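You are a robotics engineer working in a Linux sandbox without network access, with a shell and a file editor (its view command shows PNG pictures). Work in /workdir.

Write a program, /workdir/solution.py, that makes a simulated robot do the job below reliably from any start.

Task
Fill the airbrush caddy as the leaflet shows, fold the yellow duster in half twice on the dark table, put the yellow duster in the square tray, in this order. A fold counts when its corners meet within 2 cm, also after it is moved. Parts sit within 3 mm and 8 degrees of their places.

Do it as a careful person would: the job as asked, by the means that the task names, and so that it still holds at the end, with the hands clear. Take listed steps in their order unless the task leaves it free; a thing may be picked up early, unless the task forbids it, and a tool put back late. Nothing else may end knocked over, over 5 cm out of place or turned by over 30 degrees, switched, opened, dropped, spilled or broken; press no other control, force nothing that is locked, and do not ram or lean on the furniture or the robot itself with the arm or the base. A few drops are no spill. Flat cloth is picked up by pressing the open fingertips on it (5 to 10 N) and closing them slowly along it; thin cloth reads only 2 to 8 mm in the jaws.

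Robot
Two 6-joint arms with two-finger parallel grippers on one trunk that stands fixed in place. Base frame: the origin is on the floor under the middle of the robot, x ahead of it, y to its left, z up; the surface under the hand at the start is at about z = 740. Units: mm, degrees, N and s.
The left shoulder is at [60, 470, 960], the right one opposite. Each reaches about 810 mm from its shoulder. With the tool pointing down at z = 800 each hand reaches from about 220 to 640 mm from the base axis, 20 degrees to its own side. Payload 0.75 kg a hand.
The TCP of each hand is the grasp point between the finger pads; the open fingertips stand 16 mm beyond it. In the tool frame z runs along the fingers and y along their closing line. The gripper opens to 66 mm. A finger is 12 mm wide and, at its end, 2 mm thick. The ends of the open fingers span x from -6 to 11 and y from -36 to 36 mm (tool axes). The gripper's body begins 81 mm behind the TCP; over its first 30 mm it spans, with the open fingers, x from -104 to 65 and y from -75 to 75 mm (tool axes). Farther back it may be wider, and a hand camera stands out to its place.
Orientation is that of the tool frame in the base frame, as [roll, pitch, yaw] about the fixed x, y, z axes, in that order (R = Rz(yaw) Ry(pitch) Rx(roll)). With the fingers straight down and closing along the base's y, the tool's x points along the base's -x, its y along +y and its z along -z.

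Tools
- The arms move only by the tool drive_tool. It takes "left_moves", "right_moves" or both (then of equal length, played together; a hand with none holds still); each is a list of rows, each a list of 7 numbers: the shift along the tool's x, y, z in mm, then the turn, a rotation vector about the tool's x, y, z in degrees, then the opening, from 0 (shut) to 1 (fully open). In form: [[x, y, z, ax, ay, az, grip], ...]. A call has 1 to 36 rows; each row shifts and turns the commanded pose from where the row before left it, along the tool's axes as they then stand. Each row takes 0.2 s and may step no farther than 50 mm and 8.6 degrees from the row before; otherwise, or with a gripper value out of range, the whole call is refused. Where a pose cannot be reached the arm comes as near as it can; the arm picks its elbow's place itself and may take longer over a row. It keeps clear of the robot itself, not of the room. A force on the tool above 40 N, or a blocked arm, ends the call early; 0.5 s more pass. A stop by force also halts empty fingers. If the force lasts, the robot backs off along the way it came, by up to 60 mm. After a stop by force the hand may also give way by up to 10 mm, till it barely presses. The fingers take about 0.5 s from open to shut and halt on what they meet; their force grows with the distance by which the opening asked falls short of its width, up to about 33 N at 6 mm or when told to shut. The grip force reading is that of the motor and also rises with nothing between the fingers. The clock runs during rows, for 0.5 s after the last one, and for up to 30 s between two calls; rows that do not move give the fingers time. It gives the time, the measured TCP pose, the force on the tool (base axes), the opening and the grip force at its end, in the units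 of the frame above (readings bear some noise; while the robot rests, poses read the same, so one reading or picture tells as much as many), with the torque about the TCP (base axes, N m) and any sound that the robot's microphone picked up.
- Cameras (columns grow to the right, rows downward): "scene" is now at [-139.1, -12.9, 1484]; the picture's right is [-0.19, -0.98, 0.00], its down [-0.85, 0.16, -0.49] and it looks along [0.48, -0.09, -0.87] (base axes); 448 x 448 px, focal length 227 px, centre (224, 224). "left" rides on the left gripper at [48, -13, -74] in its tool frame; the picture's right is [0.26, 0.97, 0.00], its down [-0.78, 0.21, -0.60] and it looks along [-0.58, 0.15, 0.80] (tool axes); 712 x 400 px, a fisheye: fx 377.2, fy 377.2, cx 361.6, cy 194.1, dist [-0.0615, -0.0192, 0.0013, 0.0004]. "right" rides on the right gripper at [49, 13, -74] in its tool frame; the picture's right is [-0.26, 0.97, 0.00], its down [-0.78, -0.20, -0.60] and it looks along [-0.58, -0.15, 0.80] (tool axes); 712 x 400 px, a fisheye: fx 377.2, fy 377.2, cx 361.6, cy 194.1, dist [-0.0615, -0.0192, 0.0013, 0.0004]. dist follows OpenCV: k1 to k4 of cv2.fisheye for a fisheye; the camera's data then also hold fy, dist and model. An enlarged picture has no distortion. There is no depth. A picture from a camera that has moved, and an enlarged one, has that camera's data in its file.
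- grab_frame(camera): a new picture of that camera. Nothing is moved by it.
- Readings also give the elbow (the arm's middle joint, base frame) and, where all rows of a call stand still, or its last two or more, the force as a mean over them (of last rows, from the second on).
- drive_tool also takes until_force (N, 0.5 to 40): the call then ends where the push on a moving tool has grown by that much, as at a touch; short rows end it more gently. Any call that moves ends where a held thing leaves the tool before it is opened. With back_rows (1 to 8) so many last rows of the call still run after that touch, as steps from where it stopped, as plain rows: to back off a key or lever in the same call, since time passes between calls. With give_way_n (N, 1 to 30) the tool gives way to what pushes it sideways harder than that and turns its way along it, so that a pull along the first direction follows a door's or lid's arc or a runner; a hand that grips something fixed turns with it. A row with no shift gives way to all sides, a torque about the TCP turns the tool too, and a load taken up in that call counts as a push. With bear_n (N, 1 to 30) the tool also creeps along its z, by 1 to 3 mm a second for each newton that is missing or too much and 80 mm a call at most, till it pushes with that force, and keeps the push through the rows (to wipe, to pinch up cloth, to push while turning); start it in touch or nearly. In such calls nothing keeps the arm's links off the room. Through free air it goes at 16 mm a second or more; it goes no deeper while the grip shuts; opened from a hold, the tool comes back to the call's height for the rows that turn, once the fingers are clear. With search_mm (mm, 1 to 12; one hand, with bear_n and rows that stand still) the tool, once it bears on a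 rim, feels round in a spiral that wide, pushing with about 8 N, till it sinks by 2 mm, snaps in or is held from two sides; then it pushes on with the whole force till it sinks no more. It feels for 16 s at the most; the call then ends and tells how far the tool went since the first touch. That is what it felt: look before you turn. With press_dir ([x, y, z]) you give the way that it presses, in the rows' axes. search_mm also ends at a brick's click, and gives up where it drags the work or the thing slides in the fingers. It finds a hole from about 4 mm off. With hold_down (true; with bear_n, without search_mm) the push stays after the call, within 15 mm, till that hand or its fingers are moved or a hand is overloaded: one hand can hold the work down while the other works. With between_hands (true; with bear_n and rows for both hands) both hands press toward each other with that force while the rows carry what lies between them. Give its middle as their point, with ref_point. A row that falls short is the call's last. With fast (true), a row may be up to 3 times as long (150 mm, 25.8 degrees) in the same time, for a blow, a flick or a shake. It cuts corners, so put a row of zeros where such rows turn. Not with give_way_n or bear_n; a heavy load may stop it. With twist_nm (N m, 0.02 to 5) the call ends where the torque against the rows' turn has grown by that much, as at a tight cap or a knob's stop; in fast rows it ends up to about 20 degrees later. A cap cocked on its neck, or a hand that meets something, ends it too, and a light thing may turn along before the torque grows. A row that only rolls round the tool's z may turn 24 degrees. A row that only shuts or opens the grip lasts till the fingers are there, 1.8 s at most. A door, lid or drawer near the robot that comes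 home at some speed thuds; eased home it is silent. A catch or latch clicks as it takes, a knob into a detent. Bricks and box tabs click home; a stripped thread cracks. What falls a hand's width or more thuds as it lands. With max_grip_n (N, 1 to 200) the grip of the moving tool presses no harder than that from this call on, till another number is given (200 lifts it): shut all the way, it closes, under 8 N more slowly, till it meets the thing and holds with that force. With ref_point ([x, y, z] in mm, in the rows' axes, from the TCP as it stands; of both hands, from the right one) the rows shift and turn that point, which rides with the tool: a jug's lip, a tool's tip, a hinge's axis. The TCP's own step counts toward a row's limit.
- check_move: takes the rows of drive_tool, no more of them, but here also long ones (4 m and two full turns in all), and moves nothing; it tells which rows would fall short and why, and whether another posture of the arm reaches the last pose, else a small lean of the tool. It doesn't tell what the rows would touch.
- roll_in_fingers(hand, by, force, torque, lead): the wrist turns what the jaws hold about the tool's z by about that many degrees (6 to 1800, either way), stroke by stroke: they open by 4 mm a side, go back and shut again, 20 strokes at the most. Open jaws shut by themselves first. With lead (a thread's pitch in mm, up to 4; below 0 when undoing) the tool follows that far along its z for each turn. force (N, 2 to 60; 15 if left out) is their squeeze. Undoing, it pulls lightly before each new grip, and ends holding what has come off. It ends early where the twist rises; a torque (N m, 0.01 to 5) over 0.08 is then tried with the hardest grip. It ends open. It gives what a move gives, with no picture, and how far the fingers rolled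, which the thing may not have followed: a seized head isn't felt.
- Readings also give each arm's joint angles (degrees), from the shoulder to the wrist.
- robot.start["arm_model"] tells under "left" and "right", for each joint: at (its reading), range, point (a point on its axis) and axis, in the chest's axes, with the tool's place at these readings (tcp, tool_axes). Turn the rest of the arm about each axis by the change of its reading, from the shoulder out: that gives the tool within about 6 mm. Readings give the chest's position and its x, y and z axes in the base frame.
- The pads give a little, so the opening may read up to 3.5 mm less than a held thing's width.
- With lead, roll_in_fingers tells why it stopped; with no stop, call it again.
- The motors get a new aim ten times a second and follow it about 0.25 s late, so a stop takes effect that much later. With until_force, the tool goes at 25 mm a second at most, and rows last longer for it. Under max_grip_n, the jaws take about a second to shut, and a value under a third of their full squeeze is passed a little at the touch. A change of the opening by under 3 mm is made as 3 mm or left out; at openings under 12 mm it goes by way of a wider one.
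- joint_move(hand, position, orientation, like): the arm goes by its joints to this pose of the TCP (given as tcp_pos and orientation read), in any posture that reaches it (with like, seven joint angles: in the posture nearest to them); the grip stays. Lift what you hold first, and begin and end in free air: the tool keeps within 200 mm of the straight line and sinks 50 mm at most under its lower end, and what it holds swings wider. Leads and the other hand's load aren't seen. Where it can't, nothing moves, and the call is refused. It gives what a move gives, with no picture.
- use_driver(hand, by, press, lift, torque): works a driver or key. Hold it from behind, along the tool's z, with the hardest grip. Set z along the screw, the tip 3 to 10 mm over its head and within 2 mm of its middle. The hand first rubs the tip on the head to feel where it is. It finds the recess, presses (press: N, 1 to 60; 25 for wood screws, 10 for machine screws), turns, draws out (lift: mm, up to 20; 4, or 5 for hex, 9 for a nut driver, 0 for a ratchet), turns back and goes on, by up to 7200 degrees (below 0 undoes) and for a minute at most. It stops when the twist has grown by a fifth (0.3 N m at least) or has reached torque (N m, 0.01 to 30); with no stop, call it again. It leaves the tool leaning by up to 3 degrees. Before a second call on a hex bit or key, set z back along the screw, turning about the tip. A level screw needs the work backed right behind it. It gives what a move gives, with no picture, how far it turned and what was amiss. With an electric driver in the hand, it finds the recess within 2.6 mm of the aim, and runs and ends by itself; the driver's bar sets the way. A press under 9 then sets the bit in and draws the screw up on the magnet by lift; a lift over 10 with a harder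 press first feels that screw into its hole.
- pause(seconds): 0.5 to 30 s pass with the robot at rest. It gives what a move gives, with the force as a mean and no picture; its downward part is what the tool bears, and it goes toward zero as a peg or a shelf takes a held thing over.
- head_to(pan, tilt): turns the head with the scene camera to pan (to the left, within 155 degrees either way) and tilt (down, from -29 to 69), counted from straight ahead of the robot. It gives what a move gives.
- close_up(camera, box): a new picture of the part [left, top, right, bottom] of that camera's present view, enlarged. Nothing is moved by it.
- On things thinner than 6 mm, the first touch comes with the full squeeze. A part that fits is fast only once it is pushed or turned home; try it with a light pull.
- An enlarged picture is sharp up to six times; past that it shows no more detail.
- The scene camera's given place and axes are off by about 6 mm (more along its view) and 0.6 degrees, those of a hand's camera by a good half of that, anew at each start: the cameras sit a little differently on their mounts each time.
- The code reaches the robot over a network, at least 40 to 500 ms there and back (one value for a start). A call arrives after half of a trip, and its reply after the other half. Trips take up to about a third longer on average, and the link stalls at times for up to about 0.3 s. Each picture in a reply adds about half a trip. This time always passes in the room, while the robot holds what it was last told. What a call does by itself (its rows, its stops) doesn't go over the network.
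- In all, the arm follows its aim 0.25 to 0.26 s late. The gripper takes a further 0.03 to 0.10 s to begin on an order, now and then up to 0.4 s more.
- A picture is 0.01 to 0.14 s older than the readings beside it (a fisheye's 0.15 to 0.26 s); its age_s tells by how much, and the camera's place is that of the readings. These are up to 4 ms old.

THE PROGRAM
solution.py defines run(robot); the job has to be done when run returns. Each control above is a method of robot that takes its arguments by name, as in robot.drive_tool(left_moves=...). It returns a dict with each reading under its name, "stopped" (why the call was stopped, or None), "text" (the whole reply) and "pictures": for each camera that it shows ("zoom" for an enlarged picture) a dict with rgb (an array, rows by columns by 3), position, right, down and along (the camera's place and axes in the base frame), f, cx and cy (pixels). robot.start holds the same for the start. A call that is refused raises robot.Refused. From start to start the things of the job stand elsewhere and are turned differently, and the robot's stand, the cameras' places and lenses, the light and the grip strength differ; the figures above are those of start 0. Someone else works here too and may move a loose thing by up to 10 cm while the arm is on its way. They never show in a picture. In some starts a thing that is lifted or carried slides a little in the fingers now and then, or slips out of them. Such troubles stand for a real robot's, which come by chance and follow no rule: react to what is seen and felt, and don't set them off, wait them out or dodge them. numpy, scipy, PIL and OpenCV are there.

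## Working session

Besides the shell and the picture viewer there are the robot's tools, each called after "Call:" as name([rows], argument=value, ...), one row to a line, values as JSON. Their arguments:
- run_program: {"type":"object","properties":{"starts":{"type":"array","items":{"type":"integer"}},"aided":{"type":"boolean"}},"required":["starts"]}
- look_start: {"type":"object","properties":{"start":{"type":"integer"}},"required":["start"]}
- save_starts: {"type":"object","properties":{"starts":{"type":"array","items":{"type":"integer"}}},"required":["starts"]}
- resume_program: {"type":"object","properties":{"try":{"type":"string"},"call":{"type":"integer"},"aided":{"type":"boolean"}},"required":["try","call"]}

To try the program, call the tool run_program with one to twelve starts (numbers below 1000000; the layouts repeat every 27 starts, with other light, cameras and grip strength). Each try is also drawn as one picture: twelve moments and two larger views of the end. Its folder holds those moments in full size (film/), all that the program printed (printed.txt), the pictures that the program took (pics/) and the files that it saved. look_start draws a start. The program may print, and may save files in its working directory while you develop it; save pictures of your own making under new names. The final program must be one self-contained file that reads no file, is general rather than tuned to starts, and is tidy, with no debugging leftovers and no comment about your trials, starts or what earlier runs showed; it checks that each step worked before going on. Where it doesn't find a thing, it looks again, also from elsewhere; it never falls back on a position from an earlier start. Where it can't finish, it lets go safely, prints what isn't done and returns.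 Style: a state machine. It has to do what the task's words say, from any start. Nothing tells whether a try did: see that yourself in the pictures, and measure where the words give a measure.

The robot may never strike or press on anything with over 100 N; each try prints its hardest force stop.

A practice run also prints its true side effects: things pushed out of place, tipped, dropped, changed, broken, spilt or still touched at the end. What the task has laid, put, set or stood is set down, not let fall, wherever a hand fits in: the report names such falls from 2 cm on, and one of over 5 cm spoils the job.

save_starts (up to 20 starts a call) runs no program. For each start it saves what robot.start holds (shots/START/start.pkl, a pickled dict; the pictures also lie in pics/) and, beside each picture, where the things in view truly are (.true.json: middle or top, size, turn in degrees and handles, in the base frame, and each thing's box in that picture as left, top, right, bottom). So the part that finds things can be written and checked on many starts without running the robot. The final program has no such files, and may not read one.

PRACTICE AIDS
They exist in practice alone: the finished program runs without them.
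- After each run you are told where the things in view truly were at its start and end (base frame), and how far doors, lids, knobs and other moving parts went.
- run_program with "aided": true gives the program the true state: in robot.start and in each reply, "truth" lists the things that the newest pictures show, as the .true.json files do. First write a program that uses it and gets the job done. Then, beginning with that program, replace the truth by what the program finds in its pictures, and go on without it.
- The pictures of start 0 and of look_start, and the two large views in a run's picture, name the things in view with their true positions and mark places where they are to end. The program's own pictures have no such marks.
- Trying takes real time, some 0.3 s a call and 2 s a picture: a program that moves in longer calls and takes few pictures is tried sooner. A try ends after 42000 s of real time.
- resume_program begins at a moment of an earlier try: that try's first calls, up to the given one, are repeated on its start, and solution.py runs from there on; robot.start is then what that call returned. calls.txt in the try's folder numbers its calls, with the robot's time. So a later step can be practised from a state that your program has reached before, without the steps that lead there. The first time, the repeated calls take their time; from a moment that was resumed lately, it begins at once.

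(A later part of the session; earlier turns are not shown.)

Call:
run_program(starts=[2613,2630,2672,2678,2707,2735,2766,2797,2818,2854,2887,2907], aided=true)

```text
start 2613: the program ran to its end; ended at 459 s after 260 calls; force stops 0; side effects: none; picture: runs/030_start2613/film.png
truly, at the start (base frame, mm): airbrush middle [334.0, 358.0, 751.0], turned 14.0 degrees; red paint bottle middle [292.0, 48.0, 781.0], turned -133.0 degrees; yellow paint bottle middle [380.0, 257.0, 781.0], turned -73.0 degrees; blue paint bottle middle [314.0, 147.0, 781.0], turned 77.0 degrees; green paint bottle middle [492.0, 371.0, 752.0], turned 0.0 degrees; cleaner bottle middle [399.0, 126.0, 784.0], turned 5.0 degrees; large colour cup middle [505.0, -98.0, 756.0], turned -148.0 degrees; small colour cup middle [389.0, 190.0, 763.0], turned -154.0 degrees; moisture trap middle [454.0, 240.0, 772.0], turned 170.0 degrees; brass hose coupler middle [433.0, 330.0, 765.0], turned 128.0 degrees; nozzle pot middle [329.0, 234.0, 764.0], turned 174.0 degrees; needle oil bottle middle [453.0, 84.0, 771.0], turned -76.0 degrees; yellow duster middle [422.0, -124.0, 741.0], its own corners [[555.0, -260.0, 741.0], [559.0, 0.0, 741.0], [296.0, 7.0, 741.0], [292.0, -253.0, 741.0]], 100% lying open; dark table top [500.0, -100.0, 740.0], turned -90.0 degrees; square tray top [421.0, -395.0, 744.0], turned 90.0 degrees; airbrush project board middle [461.0, 190.0, 745.0], turned -90.0 degrees
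truly, at the end (base frame, mm): airbrush middle [334.0, 358.0, 751.0], turned 14.0 degrees; red paint bottle middle [292.0, 48.0, 781.0], turned -133.0 degrees; yellow paint bottle middle [380.0, 257.0, 781.0], turned -73.0 degrees; blue paint bottle middle [314.0, 147.0, 781.0], turned 77.0 degrees; green paint bottle middle [492.0, 371.0, 752.0], turned 0.0 degrees; cleaner bottle middle [399.0, 126.0, 784.0], turned 5.0 degrees; large colour cup middle [555.0, 288.0, 774.0], turned 133.0 degrees; small colour cup middle [389.0, 190.0, 763.0], turned -154.0 degrees; moisture trap middle [454.0, 240.0, 772.0], turned 170.0 degrees; brass hose coupler middle [433.0, 330.0, 765.0], turned 128.0 degrees; nozzle pot middle [329.0, 234.0, 764.0], turned 174.0 degrees; needle oil bottle middle [453.0, 84.0, 771.0], turned -76.0 degrees; yellow duster middle [422.0, -94.0, 744.0], its own corners [[554.0, -158.0, 741.0], [322.0, -155.0, 741.0], [294.0, -137.0, 741.0], [547.0, -154.0, 746.0]], 49% lying open; dark table top [500.0, -100.0, 740.0], turned -90.0 degrees; square tray top [421.0, -395.0, 744.0], turned 90.0 degrees; square tray middle [421.0, -395.0, 751.0], turned -90.0 degrees
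Not done: only one layer is in the fingers; the airbrush is not in the caddy; the moisture trap is not in the caddy; the small colour cup is not in the caddy; the large colour cup is not in the caddy; the needle oil bottle is not in the caddy; the nozzle pot is not in the caddy; the brass hose coupler is not in the caddy; the cleaner bottle is not in the caddy; the green paint bottle is not in the caddy; the blue paint bottle is not in the caddy; the yellow paint bottle is not in the caddy; the red paint bottle is not in the caddy

start 2630: the program ran to its end; ended at 651 s after 307 calls; force stops 3, the hardest at 40 N; side effects: none; picture: runs/030_start2630/film.png
truly, at the start (base frame, mm): airbrush middle [417.0, 280.0, 756.0], turned -90.0 degrees; red paint bottle middle [481.0, 341.0, 781.0], turned -172.0 degrees; yellow paint bottle middle [540.0, 427.0, 781.0], turned -89.0 degrees; blue paint bottle middle [514.0, 163.0, 781.0], turned -106.0 degrees; green paint bottle middle [473.0, 277.0, 781.0], turned 43.0 degrees; cleaner bottle middle [402.0, 422.0, 784.0], turned -4.0 degrees; large colour cup middle [415.0, 141.0, 765.0], turned 93.0 degrees; small colour cup middle [359.0, 381.0, 748.0], turned -90.0 degrees; moisture trap middle [545.0, 377.0, 772.0], turned 58.0 degrees; brass hose coupler middle [589.0, 28.0, 756.0], turned -141.0 degrees; nozzle pot middle [364.0, 314.0, 754.0], turned 160.0 degrees; needle oil bottle middle [553.0, 79.0, 762.0], turned -44.0 degrees; yellow duster middle [522.0, -23.0, 741.0], its own corners [[655.0, -160.0, 741.0], [659.0, 101.0, 741.0], [396.0, 108.0, 741.0], [392.0, -153.0, 741.0]], 100% lying open; dark table top [599.0, 0.0, 740.0], turned -90.0 degrees; square tray top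 [521.0, -295.0, 744.0], turned 90.0 degrees; square tray middle [521.0, -295.0, 751.0], turned -90.0 degrees
truly, at the end (base frame, mm): airbrush middle [417.0, 280.0, 756.0], turned -90.0 degrees; red paint bottle middle [481.0, 341.0, 781.0], turned -172.0 degrees; yellow paint bottle middle [540.0, 427.0, 781.0], turned -89.0 degrees; blue paint bottle middle [514.0, 163.0, 781.0], turned -106.0 degrees; green paint bottle middle [473.0, 277.0, 781.0], turned 43.0 degrees; cleaner bottle middle [402.0, 422.0, 784.0], turned -4.0 degrees; large colour cup middle [656.0, 388.0, 774.0], turned 123.0 degrees; small colour cup middle [359.0, 381.0, 748.0], turned -90.0 degrees; moisture trap middle [545.0, 377.0, 772.0], turned 58.0 degrees; brass hose coupler middle [656.0, 266.0, 774.0], turned -117.0 degrees; nozzle pot middle [364.0, 314.0, 754.0], turned 160.0 degrees; needle oil bottle middle [655.0, 188.0, 780.0], turned -44.0 degrees; yellow duster middle [523.0, -93.0, 742.0], its own corners [[663.0, -147.0, 741.0], [404.0, -168.0, 741.0], [402.0, -162.0, 743.0], [656.0, -142.0, 743.0]], 52% lying open; dark table top [599.0, 0.0, 740.0], turned -90.0 degrees; square tray top [521.0, -295.0, 744.0], turned 90.0 degrees; square tray middle [521.0, -295.0, 751.0], turned -90.0 degrees
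Not done: only one layer is in the fingers; the airbrush is not in the caddy; the moisture trap is not in the caddy; the small colour cup is not in the caddy; the large colour cup is not in the caddy; the needle oil bottle is not in the caddy; the nozzle pot is not in the caddy; the brass hose coupler is not in the caddy; the cleaner bottle is not in the caddy; the green paint bottle is not in the caddy; the blue paint bottle is not in the caddy; the yellow paint bottle is not in the caddy; the red paint bottle is not in the caddy

start 2672: the program ran to its end; ended at 511 s after 255 calls; force stops 0; side effects: none; picture: runs/030_start2672/film.png
truly, at the start (base frame, mm): airbrush middle [417.0, 230.0, 756.0], turned -90.0 degrees; red paint bottle middle [573.0, 12.0, 772.0], turned -130.0 degrees; yellow paint bottle middle [621.0, 388.0, 781.0], turned 115.0 degrees; blue paint bottle middle [528.0, 238.0, 781.0], turned 51.0 degrees; green paint bottle middle [486.0, 429.0, 752.0], turned 178.0 degrees; cleaner bottle middle [415.0, 341.0, 784.0], turned 108.0 degrees; large colour cup middle [582.0, 94.0, 765.0], turned -2.0 degrees; small colour cup middle [360.0, 271.0, 753.0], turned -69.0 degrees; moisture trap middle [548.0, 283.0, 772.0], turned 30.0 degrees; brass hose coupler middle [491.0, 186.0, 765.0], turned -95.0 degrees; nozzle pot middle [519.0, 327.0, 764.0], turned 64.0 degrees; needle oil bottle middle [421.0, 118.0, 771.0], turned 38.0 degrees; yellow duster middle [534.0, -97.0, 741.0], its own corners [[667.0, -233.0, 741.0], [671.0, 27.0, 741.0], [408.0, 35.0, 741.0], [404.0, -225.0, 741.0]], 100% lying open; dark table top [600.0, -50.0, 740.0], turned -90.0 degrees; square tray top [521.0, -345.0, 744.0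], turned 90.0 degrees; square tray middle [521.0, -345.0, 751.0], turned -90.0 degrees
truly, at the end (base frame, mm): airbrush middle [417.0, 230.0, 756.0], turned -90.0 degrees; red paint bottle middle [702.0, 282.0, 790.0], turned -49.0 degrees; yellow paint bottle middle [621.0, 388.0, 781.0], turned 115.0 degrees; blue paint bottle middle [528.0, 238.0, 781.0], turned 51.0 degrees; green paint bottle middle [486.0, 429.0, 752.0], turned 178.0 degrees; cleaner bottle middle [415.0, 341.0, 784.0], turned 108.0 degrees; large colour cup middle [582.0, 94.0, 765.0], turned -2.0 degrees; small colour cup middle [360.0, 271.0, 753.0], turned -69.0 degrees; moisture trap middle [548.0, 283.0, 772.0], turned 30.0 degrees; brass hose coupler middle [491.0, 186.0, 765.0], turned -95.0 degrees; nozzle pot middle [519.0, 327.0, 764.0], turned 64.0 degrees; needle oil bottle middle [421.0, 118.0, 771.0], turned 38.0 degrees; yellow duster middle [515.0, -106.0, 743.0], its own corners [[650.0, -162.0, 741.0], [393.0, -172.0, 741.0], [392.0, -170.0, 746.0], [646.0, -164.0, 744.0]], 52% lying open; dark table top [600.0, -50.0, 740.0], turned -90.0 degrees; square tray top [521.0, -345.0, 744.0], turned 90.0 degrees; square tray middle [521.0, -345.0, 751.0], turned -90.0 degrees
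Not done: only one layer is in the fingers; the airbrush is not in the caddy; the moisture trap is not in the caddy; the small colour cup is not in the caddy; the large colour cup is not in the caddy; the needle oil bottle is not in the caddy; the nozzle pot is not in the caddy; the brass hose coupler is not in the caddy; the cleaner bottle is not in the caddy; the green paint bottle is not in the caddy; the blue paint bottle is not in the caddy; the yellow paint bottle is not in the caddy; the red paint bottle is not in the caddy

start 2678: the program ran to its end; ended at 467 s after 273 calls; force stops 1, the hardest at 40 N; side effects: none; picture: runs/030_start2678/film.png
truly, at the start (base frame, mm): airbrush middle [417.0, 280.0, 756.0], turned -90.0 degrees; red paint bottle middle [481.0, 232.0, 781.0], turned -90.0 degrees; yellow paint bottle middle [514.0, 471.0, 752.0], turned 0.0 degrees; blue paint bottle middle [514.0, 158.0, 781.0], turned -157.0 degrees; green paint bottle middle [533.0, 372.0, 781.0], turned -19.0 degrees; cleaner bottle middle [528.0, 244.0, 784.0], turned -23.0 degrees; large colour cup middle [417.0, 156.0, 765.0], turned 58.0 degrees; small colour cup middle [508.0, 62.0, 754.0], turned 93.0 degrees; moisture trap middle [519.0, -6.0, 763.0], turned -55.0 degrees; brass hose coupler middle [418.0, 435.0, 765.0], turned 90.0 degrees; nozzle pot middle [366.0, 432.0, 754.0], turned 104.0 degrees; needle oil bottle middle [353.0, 299.0, 761.0], turned 44.0 degrees; yellow duster middle [522.0, -23.0, 741.0], its own corners [[655.0, -160.0, 741.0], [659.0, 101.0, 741.0], [396.0, 108.0, 741.0], [392.0, -153.0, 741.0]], 100% lying open; dark table top [599.0, 0.0, 740.0], turned -90.0 degrees; square tray top [521.0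, -295.0, 744.0], turned 90.0 degrees; airbrush project board middle [561.0, 290.0, 745.0], turned -90.0 degrees
truly, at the end (base frame, mm): airbrush middle [417.0, 280.0, 756.0], turned -90.0 degrees; red paint bottle middle [481.0, 232.0, 781.0], turned -90.0 degrees; yellow paint bottle middle [514.0, 471.0, 752.0], turned 0.0 degrees; blue paint bottle middle [514.0, 158.0, 781.0], turned -157.0 degrees; green paint bottle middle [533.0, 372.0, 781.0], turned -19.0 degrees; cleaner bottle middle [528.0, 244.0, 784.0], turned -23.0 degrees; large colour cup middle [417.0, 156.0, 765.0], turned 58.0 degrees; small colour cup middle [656.0, 345.0, 772.0], turned 94.0 degrees; moisture trap middle [654.0, 306.0, 781.0], turned 6.0 degrees; brass hose coupler middle [418.0, 435.0, 765.0], turned 90.0 degrees; nozzle pot middle [366.0, 432.0, 754.0], turned 104.0 degrees; needle oil bottle middle [353.0, 299.0, 761.0], turned 44.0 degrees; yellow duster middle [534.0, -92.0, 743.0], its own corners [[664.0, -153.0, 741.0], [411.0, -152.0, 741.0], [408.0, -156.0, 742.0], [655.0, -158.0, 741.0]], 53% lying open; dark table top [599.0, 0.0, 740.0], turned -90.0 degrees; square tray top [521.0, -295.0, 744.0], turned 90.0 degrees; square tray middle [521.0, -295.0, 751.0], turned -90.0 degrees
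Not done: only one layer is in the fingers; the airbrush is not in the caddy; the moisture trap is not in the caddy; the small colour cup is not in the caddy; the large colour cup is not in the caddy; the needle oil bottle is not in the caddy; the nozzle pot is not in the caddy; the brass hose coupler is not in the caddy; the cleaner bottle is not in the caddy; the green paint bottle is not in the caddy; the blue paint bottle is not in the caddy; the yellow paint bottle is not in the caddy; the red paint bottle is not in the caddy

start 2707: the program ran to its end; ended at 491 s after 268 calls; force stops 0; side effects: none; picture: runs/030_start2707/film.png
truly, at the start (base frame, mm): airbrush middle [387.0, 36.0, 748.0], turned -140.0 degrees; red paint bottle middle [313.0, 197.0, 771.0], turned -145.0 degrees; yellow paint bottle middle [427.0, 422.0, 752.0], turned -171.0 degrees; blue paint bottle middle [465.0, 172.0, 781.0], turned 89.0 degrees; green paint bottle middle [376.0, 189.0, 781.0], turned 54.0 degrees; cleaner bottle middle [352.0, 329.0, 784.0], turned 166.0 degrees; large colour cup middle [585.0, -46.0, 757.0], turned -105.0 degrees; small colour cup middle [474.0, 211.0, 763.0], turned 28.0 degrees; moisture trap middle [413.0, 262.0, 772.0], turned 71.0 degrees; brass hose coupler middle [308.0, 360.0, 755.0], turned 180.0 degrees; nozzle pot middle [418.0, 209.0, 764.0], turned 82.0 degrees; needle oil bottle middle [528.0, 414.0, 749.0], turned -11.0 degrees; yellow duster middle [472.0, -73.0, 741.0], its own corners [[605.0, -210.0, 741.0], [609.0, 51.0, 741.0], [346.0, 58.0, 741.0], [342.0, -203.0, 741.0]], 100% lying open; dark table top [550.0, -50.0, 740.0], turned -90.0 degrees; square tray top [471.0, -345.0, 744.0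], turned 90.0 degrees; airbrush project board middle [511.0, 240.0, 745.0], turned -90.0 degrees
truly, at the end (base frame, mm): airbrush middle [552.0, 239.0, 765.0], turned -90.0 degrees; red paint bottle middle [313.0, 197.0, 771.0], turned -145.0 degrees; yellow paint bottle middle [427.0, 422.0, 752.0], turned -171.0 degrees; blue paint bottle middle [465.0, 172.0, 781.0], turned 89.0 degrees; green paint bottle middle [376.0, 189.0, 781.0], turned 54.0 degrees; cleaner bottle middle [352.0, 329.0, 784.0], turned 166.0 degrees; small colour cup middle [474.0, 211.0, 763.0], turned 28.0 degrees; moisture trap middle [413.0, 262.0, 772.0], turned 71.0 degrees; brass hose coupler middle [308.0, 360.0, 755.0], turned 180.0 degrees; nozzle pot middle [418.0, 209.0, 764.0], turned 82.0 degrees; needle oil bottle middle [528.0, 414.0, 749.0], turned -11.0 degrees; yellow duster middle [471.0, -96.0, 743.0], its own corners [[604.0, -163.0, 741.0], [346.0, -157.0, 741.0], [343.0, -149.0, 744.0], [599.0, -154.0, 746.0]], 51% lying open; dark table top [550.0, -50.0, 740.0], turned -90.0 degrees; square tray top [471.0, -345.0, 744.0], turned 90.0 degrees; square tray middle [471.0, -345.0, 751.0], turned -90.0 degrees
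Not done: only one layer is in the fingers; the airbrush is not in the caddy; the moisture trap is not in the caddy; the small colour cup is not in the caddy; the large colour cup is not in the caddy; the needle oil bottle is not in the caddy; the nozzle pot is not in the caddy; the brass hose coupler is not in the caddy; the cleaner bottle is not in the caddy; the green paint bottle is not in the caddy; the blue paint bottle is not in the caddy; the yellow paint bottle is not in the caddy; the red paint bottle is not in the caddy

start 2735: the program ran to its end; ended at 561 s after 296 calls; force stops 0; side effects: none; picture: runs/030_start2735/film.png
truly, at the start (base frame, mm): airbrush middle [375.0, 286.0, 749.0], turned -106.0 degrees; red paint bottle middle [473.0, 459.0, 781.0], turned 117.0 degrees; yellow paint bottle middle [490.0, 392.0, 781.0], turned 104.0 degrees; blue paint bottle middle [367.0, 432.0, 771.0], turned -125.0 degrees; green paint bottle middle [496.0, 218.0, 781.0], turned 61.0 degrees; cleaner bottle middle [451.0, 127.0, 775.0], turned -111.0 degrees; large colour cup middle [609.0, 507.0, 759.0], turned 78.0 degrees; small colour cup middle [548.0, 417.0, 763.0], turned -55.0 degrees; moisture trap middle [571.0, 115.0, 763.0], turned 170.0 degrees; brass hose coupler middle [413.0, 400.0, 765.0], turned 34.0 degrees; needle oil bottle middle [395.0, 485.0, 771.0], turned -95.0 degrees; yellow duster middle [522.0, 26.0, 741.0], its own corners [[655.0, -110.0, 741.0], [659.0, 150.0, 741.0], [396.0, 157.0, 741.0], [392.0, -103.0, 741.0]], 100% lying open; dark table top [600.0, 50.0, 740.0], turned -90.0 degrees; square tray top [521.0, -245.0, 744.0], turned 90.0 degrees; airbrush project board middle [561.0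, 340.0, 745.0], turned -90.0 degrees; airbrush caddy middle [652.0, 340.0, 760.0], turned -90.0 degrees
truly, at the end (base frame, mm): airbrush middle [375.0, 286.0, 749.0], turned -106.0 degrees; red paint bottle middle [473.0, 459.0, 781.0], turned 117.0 degrees; yellow paint bottle middle [490.0, 392.0, 781.0], turned 104.0 degrees; blue paint bottle middle [367.0, 432.0, 771.0], turned -125.0 degrees; green paint bottle middle [496.0, 218.0, 781.0], turned 61.0 degrees; cleaner bottle middle [702.0, 433.0, 793.0], turned -61.0 degrees; large colour cup middle [609.0, 507.0, 759.0], turned 78.0 degrees; small colour cup middle [548.0, 417.0, 763.0], turned -55.0 degrees; brass hose coupler middle [413.0, 400.0, 765.0], turned 34.0 degrees; needle oil bottle middle [395.0, 485.0, 771.0], turned -95.0 degrees; yellow duster middle [517.0, -30.0, 743.0], its own corners [[656.0, -88.0, 741.0], [397.0, -106.0, 741.0], [395.0, -91.0, 741.0], [646.0, -77.0, 743.0]], 53% lying open; dark table top [600.0, 50.0, 740.0], turned -90.0 degrees; square tray top [521.0, -245.0, 744.0], turned 90.0 degrees; airbrush project board middle [561.0, 340.0, 745.0], turned -90.0 degrees
Not done: only one layer is in the fingers; the airbrush is not in the caddy; the moisture trap is not in the caddy; the small colour cup is not in the caddy; the large colour cup is not in the caddy; the needle oil bottle is not in the caddy; the nozzle pot is not in the caddy; the brass hose coupler is not in the caddy; the cleaner bottle is not in the caddy; the green paint bottle is not in the caddy; the blue paint bottle is not in the caddy; the yellow paint bottle is not in the caddy; the red paint bottle is not in the caddy

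start 2766: the program ran to its end; ended at 492 s after 265 calls; force stops 0; side effects: none; picture: runs/030_start2766/film.png
truly, at the start (base frame, mm): airbrush middle [317.0, 280.0, 756.0], turned -90.0 degrees; red paint bottle middle [391.0, 379.0, 781.0], turned 141.0 degrees; yellow paint bottle middle [347.0, 387.0, 781.0], turned -83.0 degrees; blue paint bottle middle [443.0, 371.0, 781.0], turned -36.0 degrees; green paint bottle middle [380.0, 314.0, 781.0], turned -179.0 degrees; cleaner bottle middle [317.0, 162.0, 784.0], turned -107.0 degrees; large colour cup middle [392.0, 258.0, 765.0], turned 36.0 degrees; small colour cup middle [474.0, 15.0, 754.0], turned -45.0 degrees; moisture trap middle [485.0, 67.0, 763.0], turned 167.0 degrees; brass hose coupler middle [261.0, 223.0, 755.0], turned -148.0 degrees; nozzle pot middle [349.0, 429.0, 764.0], turned -155.0 degrees; needle oil bottle middle [526.0, 453.0, 761.0], turned -162.0 degrees; yellow duster middle [422.0, -23.0, 741.0], its own corners [[555.0, -160.0, 741.0], [559.0, 101.0, 741.0], [296.0, 108.0, 741.0], [292.0, -153.0, 741.0]], 100% lying open; dark table top [499.0, 0.0, 740.0], turned -90.0 degrees; square tray top [421.0, -295.0, 744.0], turned 90.0 degrees; airbrush project board middle [461.0, 290.0, 745.0], turned -90.0 degrees
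truly, at the end (base frame, mm): airbrush middle [317.0, 280.0, 756.0], turned -90.0 degrees; red paint bottle middle [391.0, 379.0, 781.0], turned 141.0 degrees; yellow paint bottle middle [347.0, 387.0, 781.0], turned -83.0 degrees; blue paint bottle middle [443.0, 371.0, 781.0], turned -36.0 degrees; green paint bottle middle [380.0, 314.0, 781.0], turned -179.0 degrees; cleaner bottle middle [317.0, 162.0, 784.0], turned -107.0 degrees; large colour cup middle [392.0, 258.0, 765.0], turned 36.0 degrees; small colour cup middle [555.0, 346.0, 772.0], turned -5.0 degrees; moisture trap middle [556.0, 305.0, 781.0], turned -173.0 degrees; brass hose coupler middle [261.0, 223.0, 755.0], turned -148.0 degrees; nozzle pot middle [349.0, 429.0, 764.0], turned -155.0 degrees; needle oil bottle middle [526.0, 453.0, 761.0], turned -162.0 degrees; yellow duster middle [431.0, -98.0, 743.0], its own corners [[569.0, -150.0, 741.0], [311.0, -174.0, 741.0], [315.0, -171.0, 743.0], [567.0, -135.0, 745.0]], 51% lying open; dark table top [499.0, 0.0, 740.0], turned -90.0 degrees; square tray top [421.0, -295.0, 744.0], turned 90.0 degrees; square tray middle [421.0, -295.0, 751.0], turned -90.0 degrees
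Not done: only one layer is in the fingers; the airbrush is not in the caddy; the moisture trap is not in the caddy; the small colour cup is not in the caddy; the large colour cup is not in the caddy; the needle oil bottle is not in the caddy; the nozzle pot is not in the caddy; the brass hose coupler is not in the caddy; the cleaner bottle is not in the caddy; the green paint bottle is not in the caddy; the blue paint bottle is not in the caddy; the yellow paint bottle is not in the caddy; the red paint bottle is not in the caddy

start 2797: the program ran to its end; ended at 556 s after 288 calls; force stops 0; side effects: none; picture: runs/030_start2797/film.png
truly, at the start (base frame, mm): airbrush middle [367.0, 180.0, 756.0], turned -90.0 degrees; red paint bottle middle [464.0, 151.0, 781.0], turned 56.0 degrees; yellow paint bottle middle [417.0, 138.0, 781.0], turned 158.0 degrees; blue paint bottle middle [484.0, 235.0, 781.0], turned -47.0 degrees; green paint bottle middle [324.0, -27.0, 771.0], turned -138.0 degrees; cleaner bottle middle [439.0, -40.0, 775.0], turned 8.0 degrees; large colour cup middle [359.0, 323.0, 765.0], turned 8.0 degrees; small colour cup middle [427.0, 87.0, 763.0], turned -70.0 degrees; moisture trap middle [458.0, -87.0, 763.0], turned -7.0 degrees; brass hose coupler middle [474.0, 354.0, 755.0], turned 0.0 degrees; nozzle pot middle [462.0, 294.0, 764.0], turned 111.0 degrees; needle oil bottle middle [313.0, 296.0, 761.0], turned -18.0 degrees; yellow duster middle [476.0, -143.0, 741.0], its own corners [[611.0, -278.0, 741.0], [611.0, -18.0, 741.0], [349.0, -14.0, 741.0], [348.0, -274.0, 741.0]], 100% lying open; dark table top [550.0, -100.0, 740.0], turned -90.0 degrees; square tray top [471.0, -395.0, 744.0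], turned 90.0 degrees; airbrush project board middle [511.0, 190.0, 745.0], turned -90.0 degrees
truly, at the end (base frame, mm): airbrush middle [367.0, 180.0, 756.0], turned -90.0 degrees; red paint bottle middle [464.0, 151.0, 781.0], turned 56.0 degrees; yellow paint bottle middle [417.0, 138.0, 781.0], turned 158.0 degrees; blue paint bottle middle [484.0, 235.0, 781.0], turned -47.0 degrees; green paint bottle middle [652.0, 92.0, 790.0], turned 2.0 degrees; cleaner bottle middle [650.0, 284.0, 793.0], turned 38.0 degrees; large colour cup middle [359.0, 323.0, 765.0], turned 8.0 degrees; small colour cup middle [427.0, 87.0, 763.0], turned -70.0 degrees; moisture trap middle [606.0, 205.0, 781.0], turned 102.0 degrees; nozzle pot middle [462.0, 294.0, 764.0], turned 111.0 degrees; needle oil bottle middle [313.0, 296.0, 761.0], turned -18.0 degrees; yellow duster middle [461.0, -112.0, 743.0], its own corners [[604.0, -161.0, 741.0], [344.0, -180.0, 741.0], [332.0, -166.0, 742.0], [586.0, -175.0, 741.0]], 52% lying open; dark table top [550.0, -100.0, 740.0], turned -90.0 degrees; square tray top [471.0, -395.0, 744.0], turned 90.0 degrees; square tray middle [471.0, -395.0, 751.0], turned -90.0 degrees
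Not done: only one layer is in the fingers; the airbrush is not in the caddy; the moisture trap is not in the caddy; the small colour cup is not in the caddy; the large colour cup is not in the caddy; the needle oil bottle is not in the caddy; the nozzle pot is not in the caddy; the brass hose coupler is not in the caddy; the cleaner bottle is not in the caddy; the green paint bottle is not in the caddy; the blue paint bottle is not in the caddy; the yellow paint bottle is not in the caddy; the red paint bottle is not in the caddy

start 2818: the program ran to its end; ended at 663 s after 305 calls; force stops 3, the hardest at 41 N; side effects: none; picture: runs/030_start2818/film.png
truly, at the start (base frame, mm): airbrush middle [382.0, 193.0, 756.0], turned -118.0 degrees; red paint bottle middle [507.0, 251.0, 781.0], turned 44.0 degrees; yellow paint bottle middle [602.0, 337.0, 781.0], turned -176.0 degrees; blue paint bottle middle [496.0, 127.0, 781.0], turned 51.0 degrees; green paint bottle middle [395.0, 87.0, 781.0], turned 95.0 degrees; cleaner bottle middle [460.0, 47.0, 784.0], turned 172.0 degrees; large colour cup middle [542.0, 115.0, 765.0], turned -14.0 degrees; small colour cup middle [454.0, -10.0, 755.0], turned -6.0 degrees; moisture trap middle [529.0, 201.0, 772.0], turned 10.0 degrees; brass hose coupler middle [488.0, -34.0, 756.0], turned 163.0 degrees; needle oil bottle middle [410.0, 329.0, 771.0], turned 127.0 degrees; yellow duster middle [522.0, -124.0, 741.0], its own corners [[655.0, -260.0, 741.0], [659.0, 0.0, 741.0], [396.0, 7.0, 741.0], [392.0, -253.0, 741.0]], 100% lying open; dark table top [600.0, -100.0, 740.0], turned -90.0 degrees; square tray top [521.0, -395.0, 744.0], turned 90.0 degrees; airbrush project board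 middle [561.0, 190.0, 745.0], turned -90.0 degrees; square tray middle [521.0, -395.0, 751.0], turned -90.0 degrees
truly, at the end (base frame, mm): airbrush middle [382.0, 193.0, 756.0], turned -118.0 degrees; red paint bottle middle [507.0, 251.0, 781.0], turned 44.0 degrees; yellow paint bottle middle [602.0, 337.0, 781.0], turned -176.0 degrees; blue paint bottle middle [496.0, 127.0, 781.0], turned 51.0 degrees; green paint bottle middle [395.0, 87.0, 781.0], turned 95.0 degrees; cleaner bottle middle [703.0, 284.0, 793.0], turned 143.0 degrees; large colour cup middle [542.0, 115.0, 765.0], turned -14.0 degrees; small colour cup middle [488.0, 25.0, 748.0], turned -140.0 degrees; moisture trap middle [529.0, 201.0, 772.0], turned 10.0 degrees; brass hose coupler middle [657.0, 165.0, 774.0], turned 167.0 degrees; needle oil bottle middle [410.0, 329.0, 771.0], turned 127.0 degrees; yellow duster middle [498.0, -91.0, 743.0], its own corners [[636.0, -150.0, 741.0], [386.0, -160.0, 741.0], [377.0, -147.0, 741.0], [624.0, -144.0, 746.0]], 50% lying open; dark table top [600.0, -100.0, 740.0], turned -90.0 degrees; square tray top [521.0, -395.0, 744.0], turned 90.0 degrees; square tray middle [521.0, -395.0, 751.0], turned -90.0 degrees
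Not done: only one layer is in the fingers; the airbrush is not in the caddy; the moisture trap is not in the caddy; the small colour cup is not in the caddy; the large colour cup is not in the caddy; the needle oil bottle is not in the caddy; the nozzle pot is not in the caddy; the brass hose coupler is not in the caddy; the cleaner bottle is not in the caddy; the green paint bottle is not in the caddy; the blue paint bottle is not in the caddy; the yellow paint bottle is not in the caddy; the red paint bottle is not in the caddy

start 2854: the program ran to its end; ended at 517 s after 279 calls; force stops 0; side effects: none; picture: runs/030_start2854/film.png
truly, at the start (base frame, mm): airbrush middle [417.0, 180.0, 756.0], turned -90.0 degrees; red paint bottle middle [465.0, 139.0, 781.0], turned 94.0 degrees; yellow paint bottle middle [445.0, 298.0, 781.0], turned 5.0 degrees; blue paint bottle middle [528.0, 315.0, 781.0], turned -70.0 degrees; green paint bottle middle [413.0, 371.0, 752.0], turned -1.0 degrees; cleaner bottle middle [535.0, 138.0, 784.0], turned -141.0 degrees; large colour cup middle [410.0, 56.0, 765.0], turned 92.0 degrees; small colour cup middle [509.0, 227.0, 763.0], turned 170.0 degrees; moisture trap middle [584.0, -71.0, 763.0], turned -74.0 degrees; brass hose coupler middle [524.0, 59.0, 765.0], turned -93.0 degrees; nozzle pot middle [516.0, -22.0, 755.0], turned 132.0 degrees; needle oil bottle middle [553.0, 356.0, 761.0], turned -17.0 degrees; yellow duster middle [522.0, -124.0, 741.0], its own corners [[655.0, -260.0, 741.0], [659.0, 0.0, 741.0], [396.0, 7.0, 741.0], [392.0, -253.0, 741.0]], 100% lying open; dark table top [600.0, -100.0, 740.0], turned -90.0 degrees; square tray top [521.0, -395.0, 744.0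], turned 90.0 degrees; airbrush project board middle [561.0, 190.0, 745.0], turned -90.0 degrees
truly, at the end (base frame, mm): airbrush middle [417.0, 180.0, 756.0], turned -90.0 degrees; red paint bottle middle [465.0, 139.0, 781.0], turned 94.0 degrees; yellow paint bottle middle [445.0, 298.0, 781.0], turned 5.0 degrees; blue paint bottle middle [528.0, 315.0, 781.0], turned -70.0 degrees; green paint bottle middle [413.0, 371.0, 752.0], turned -1.0 degrees; cleaner bottle middle [535.0, 138.0, 784.0], turned -141.0 degrees; large colour cup middle [410.0, 56.0, 765.0], turned 92.0 degrees; small colour cup middle [509.0, 227.0, 763.0], turned 170.0 degrees; moisture trap middle [481.0, 91.0, 772.0], turned -35.0 degrees; brass hose coupler middle [524.0, 59.0, 765.0], turned -93.0 degrees; needle oil bottle middle [553.0, 356.0, 761.0], turned -17.0 degrees; yellow duster middle [507.0, -103.0, 743.0], its own corners [[643.0, -158.0, 741.0], [387.0, -169.0, 741.0], [380.0, -166.0, 745.0], [632.0, -170.0, 741.0]], 54% lying open; dark table top [600.0, -100.0, 740.0], turned -90.0 degrees; square tray top [521.0, -395.0, 744.0], turned 90.0 degrees; square tray middle [521.0, -395.0, 751.0], turned -90.0 degrees
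Not done: only one layer is in the fingers; the airbrush is not in the caddy; the moisture trap is not in the caddy; the small colour cup is not in the caddy; the large colour cup is not in the caddy; the needle oil bottle is not in the caddy; the nozzle pot is not in the caddy; the brass hose coupler is not in the caddy; the cleaner bottle is not in the caddy; the green paint bottle is not in the caddy; the blue paint bottle is not in the caddy; the yellow paint bottle is not in the caddy; the red paint bottle is not in the caddy

start 2887: the program ran to its end; ended at 501 s after 286 calls; force stops 3, the hardest at 44 N; side effects: none; picture: runs/030_start2887/film.png
truly, at the start (base frame, mm): airbrush middle [302.0, 327.0, 746.0], turned 95.0 degrees; red paint bottle middle [475.0, 193.0, 781.0], turned 64.0 degrees; yellow paint bottle middle [472.0, -15.0, 772.0], turned -87.0 degrees; blue paint bottle middle [362.0, 118.0, 781.0], turned -155.0 degrees; green paint bottle middle [415.0, 430.0, 752.0], turned 173.0 degrees; cleaner bottle middle [317.0, 182.0, 774.0], turned -72.0 degrees; large colour cup middle [529.0, 20.0, 756.0], turned 122.0 degrees; small colour cup middle [450.0, 409.0, 753.0], turned 42.0 degrees; moisture trap middle [425.0, 354.0, 772.0], turned 108.0 degrees; brass hose coupler middle [431.0, 225.0, 765.0], turned 178.0 degrees; nozzle pot middle [439.0, 130.0, 764.0], turned -43.0 degrees; needle oil bottle middle [489.0, 348.0, 771.0], turned -113.0 degrees; yellow duster middle [472.0, -73.0, 741.0], its own corners [[605.0, -210.0, 741.0], [609.0, 51.0, 741.0], [346.0, 58.0, 741.0], [342.0, -203.0, 741.0]], 100% lying open; dark table top [550.0, -50.0, 740.0], turned -90.0 degrees; square tray top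 [471.0, -345.0, 744.0], turned 90.0 degrees; airbrush project board middle [511.0, 240.0, 745.0], turned -90.0 degrees
truly, at the end (base frame, mm): airbrush middle [302.0, 327.0, 746.0], turned 95.0 degrees; red paint bottle middle [475.0, 193.0, 781.0], turned 64.0 degrees; yellow paint bottle middle [651.0, 235.0, 790.0], turned -57.0 degrees; blue paint bottle middle [362.0, 118.0, 781.0], turned -155.0 degrees; green paint bottle middle [415.0, 430.0, 752.0], turned 173.0 degrees; cleaner bottle middle [317.0, 182.0, 774.0], turned -72.0 degrees; large colour cup middle [605.0, 338.0, 774.0], turned 92.0 degrees; small colour cup middle [450.0, 409.0, 753.0], turned 42.0 degrees; moisture trap middle [425.0, 354.0, 772.0], turned 108.0 degrees; brass hose coupler middle [431.0, 225.0, 765.0], turned 178.0 degrees; nozzle pot middle [439.0, 130.0, 764.0], turned -43.0 degrees; needle oil bottle middle [489.0, 348.0, 771.0], turned -113.0 degrees; yellow duster middle [468.0, -100.0, 743.0], its own corners [[614.0, -144.0, 741.0], [357.0, -183.0, 741.0], [342.0, -163.0, 745.0], [597.0, -148.0, 742.0]], 53% lying open; dark table top [550.0, -50.0, 740.0], turned -90.0 degrees; square tray top [471.0, -345.0, 744.0], turned 90.0 degrees; square tray middle [471.0, -345.0, 751.0], turned -90.0 degrees
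Not done: only one layer is in the fingers; the airbrush is not in the caddy; the moisture trap is not in the caddy; the small colour cup is not in the caddy; the large colour cup is not in the caddy; the needle oil bottle is not in the caddy; the nozzle pot is not in the caddy; the brass hose coupler is not in the caddy; the cleaner bottle is not in the caddy; the green paint bottle is not in the caddy; the blue paint bottle is not in the caddy; the yellow paint bottle is not in the caddy; the red paint bottle is not in the caddy

start 2907: the program ran to its end; ended at 569 s after 283 calls; force stops 2, the hardest at 40 N; side effects: none; picture: runs/030_start2907/film.png
truly, at the start (base frame, mm): airbrush middle [317.0, 330.0, 756.0], turned -90.0 degrees; red paint bottle middle [480.0, 44.0, 772.0], turned -36.0 degrees; yellow paint bottle middle [273.0, 446.0, 771.0], turned -77.0 degrees; blue paint bottle middle [278.0, 490.0, 771.0], turned 6.0 degrees; green paint bottle middle [381.0, 398.0, 781.0], turned -90.0 degrees; cleaner bottle middle [395.0, 286.0, 784.0], turned 175.0 degrees; large colour cup middle [421.0, 218.0, 765.0], turned -87.0 degrees; small colour cup middle [494.0, 193.0, 763.0], turned -126.0 degrees; moisture trap middle [450.0, 417.0, 772.0], turned -36.0 degrees; brass hose coupler middle [301.0, 208.0, 765.0], turned 42.0 degrees; nozzle pot middle [524.0, 137.0, 756.0], turned -26.0 degrees; needle oil bottle middle [323.0, 489.0, 771.0], turned -45.0 degrees; yellow duster middle [422.0, 27.0, 741.0], its own corners [[555.0, -110.0, 741.0], [559.0, 151.0, 741.0], [296.0, 158.0, 741.0], [292.0, -103.0, 741.0]], 100% lying open; dark table top [499.0, 50.0, 740.0], turned -90.0 degrees; square tray top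 [421.0, -245.0, 744.0], turned 90.0 degrees; airbrush project board middle [461.0, 340.0, 745.0], turned -90.0 degrees
truly, at the end (base frame, mm): airbrush middle [317.0, 330.0, 756.0], turned -90.0 degrees; red paint bottle middle [602.0, 383.0, 790.0], turned 3.0 degrees; yellow paint bottle middle [273.0, 446.0, 771.0], turned -77.0 degrees; blue paint bottle middle [278.0, 490.0, 771.0], turned 6.0 degrees; green paint bottle middle [381.0, 398.0, 781.0], turned -90.0 degrees; cleaner bottle middle [395.0, 286.0, 784.0], turned 175.0 degrees; large colour cup middle [421.0, 218.0, 765.0], turned -87.0 degrees; small colour cup middle [494.0, 193.0, 763.0], turned -126.0 degrees; moisture trap middle [450.0, 417.0, 772.0], turned -36.0 degrees; brass hose coupler middle [301.0, 208.0, 765.0], turned 42.0 degrees; nozzle pot middle [556.0, 278.0, 773.0], turned 44.0 degrees; needle oil bottle middle [323.0, 489.0, 771.0], turned -45.0 degrees; yellow duster middle [441.0, -45.0, 743.0], its own corners [[582.0, -90.0, 741.0], [329.0, -128.0, 741.0], [322.0, -118.0, 741.0], [576.0, -88.0, 743.0]], 52% lying open; dark table top [499.0, 50.0, 740.0], turned -90.0 degrees; square tray top [421.0, -245.0, 744.0], turned 90.0 degrees; airbrush project board middle [461.0, 340.0, 745.0], turned -90.0 degrees
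Not done: only one layer is in the fingers; the airbrush is not in the caddy; the moisture trap is not in the caddy; the small colour cup is not in the caddy; the large colour cup is not in the caddy; the needle oil bottle is not in the caddy; the nozzle pot is not in the caddy; the brass hose coupler is not in the caddy; the cleaner bottle is not in the caddy; the green paint bottle is not in the caddy; the blue paint bottle is not in the caddy; the yellow paint bottle is not in the caddy; the red paint bottle is not in the caddy
```

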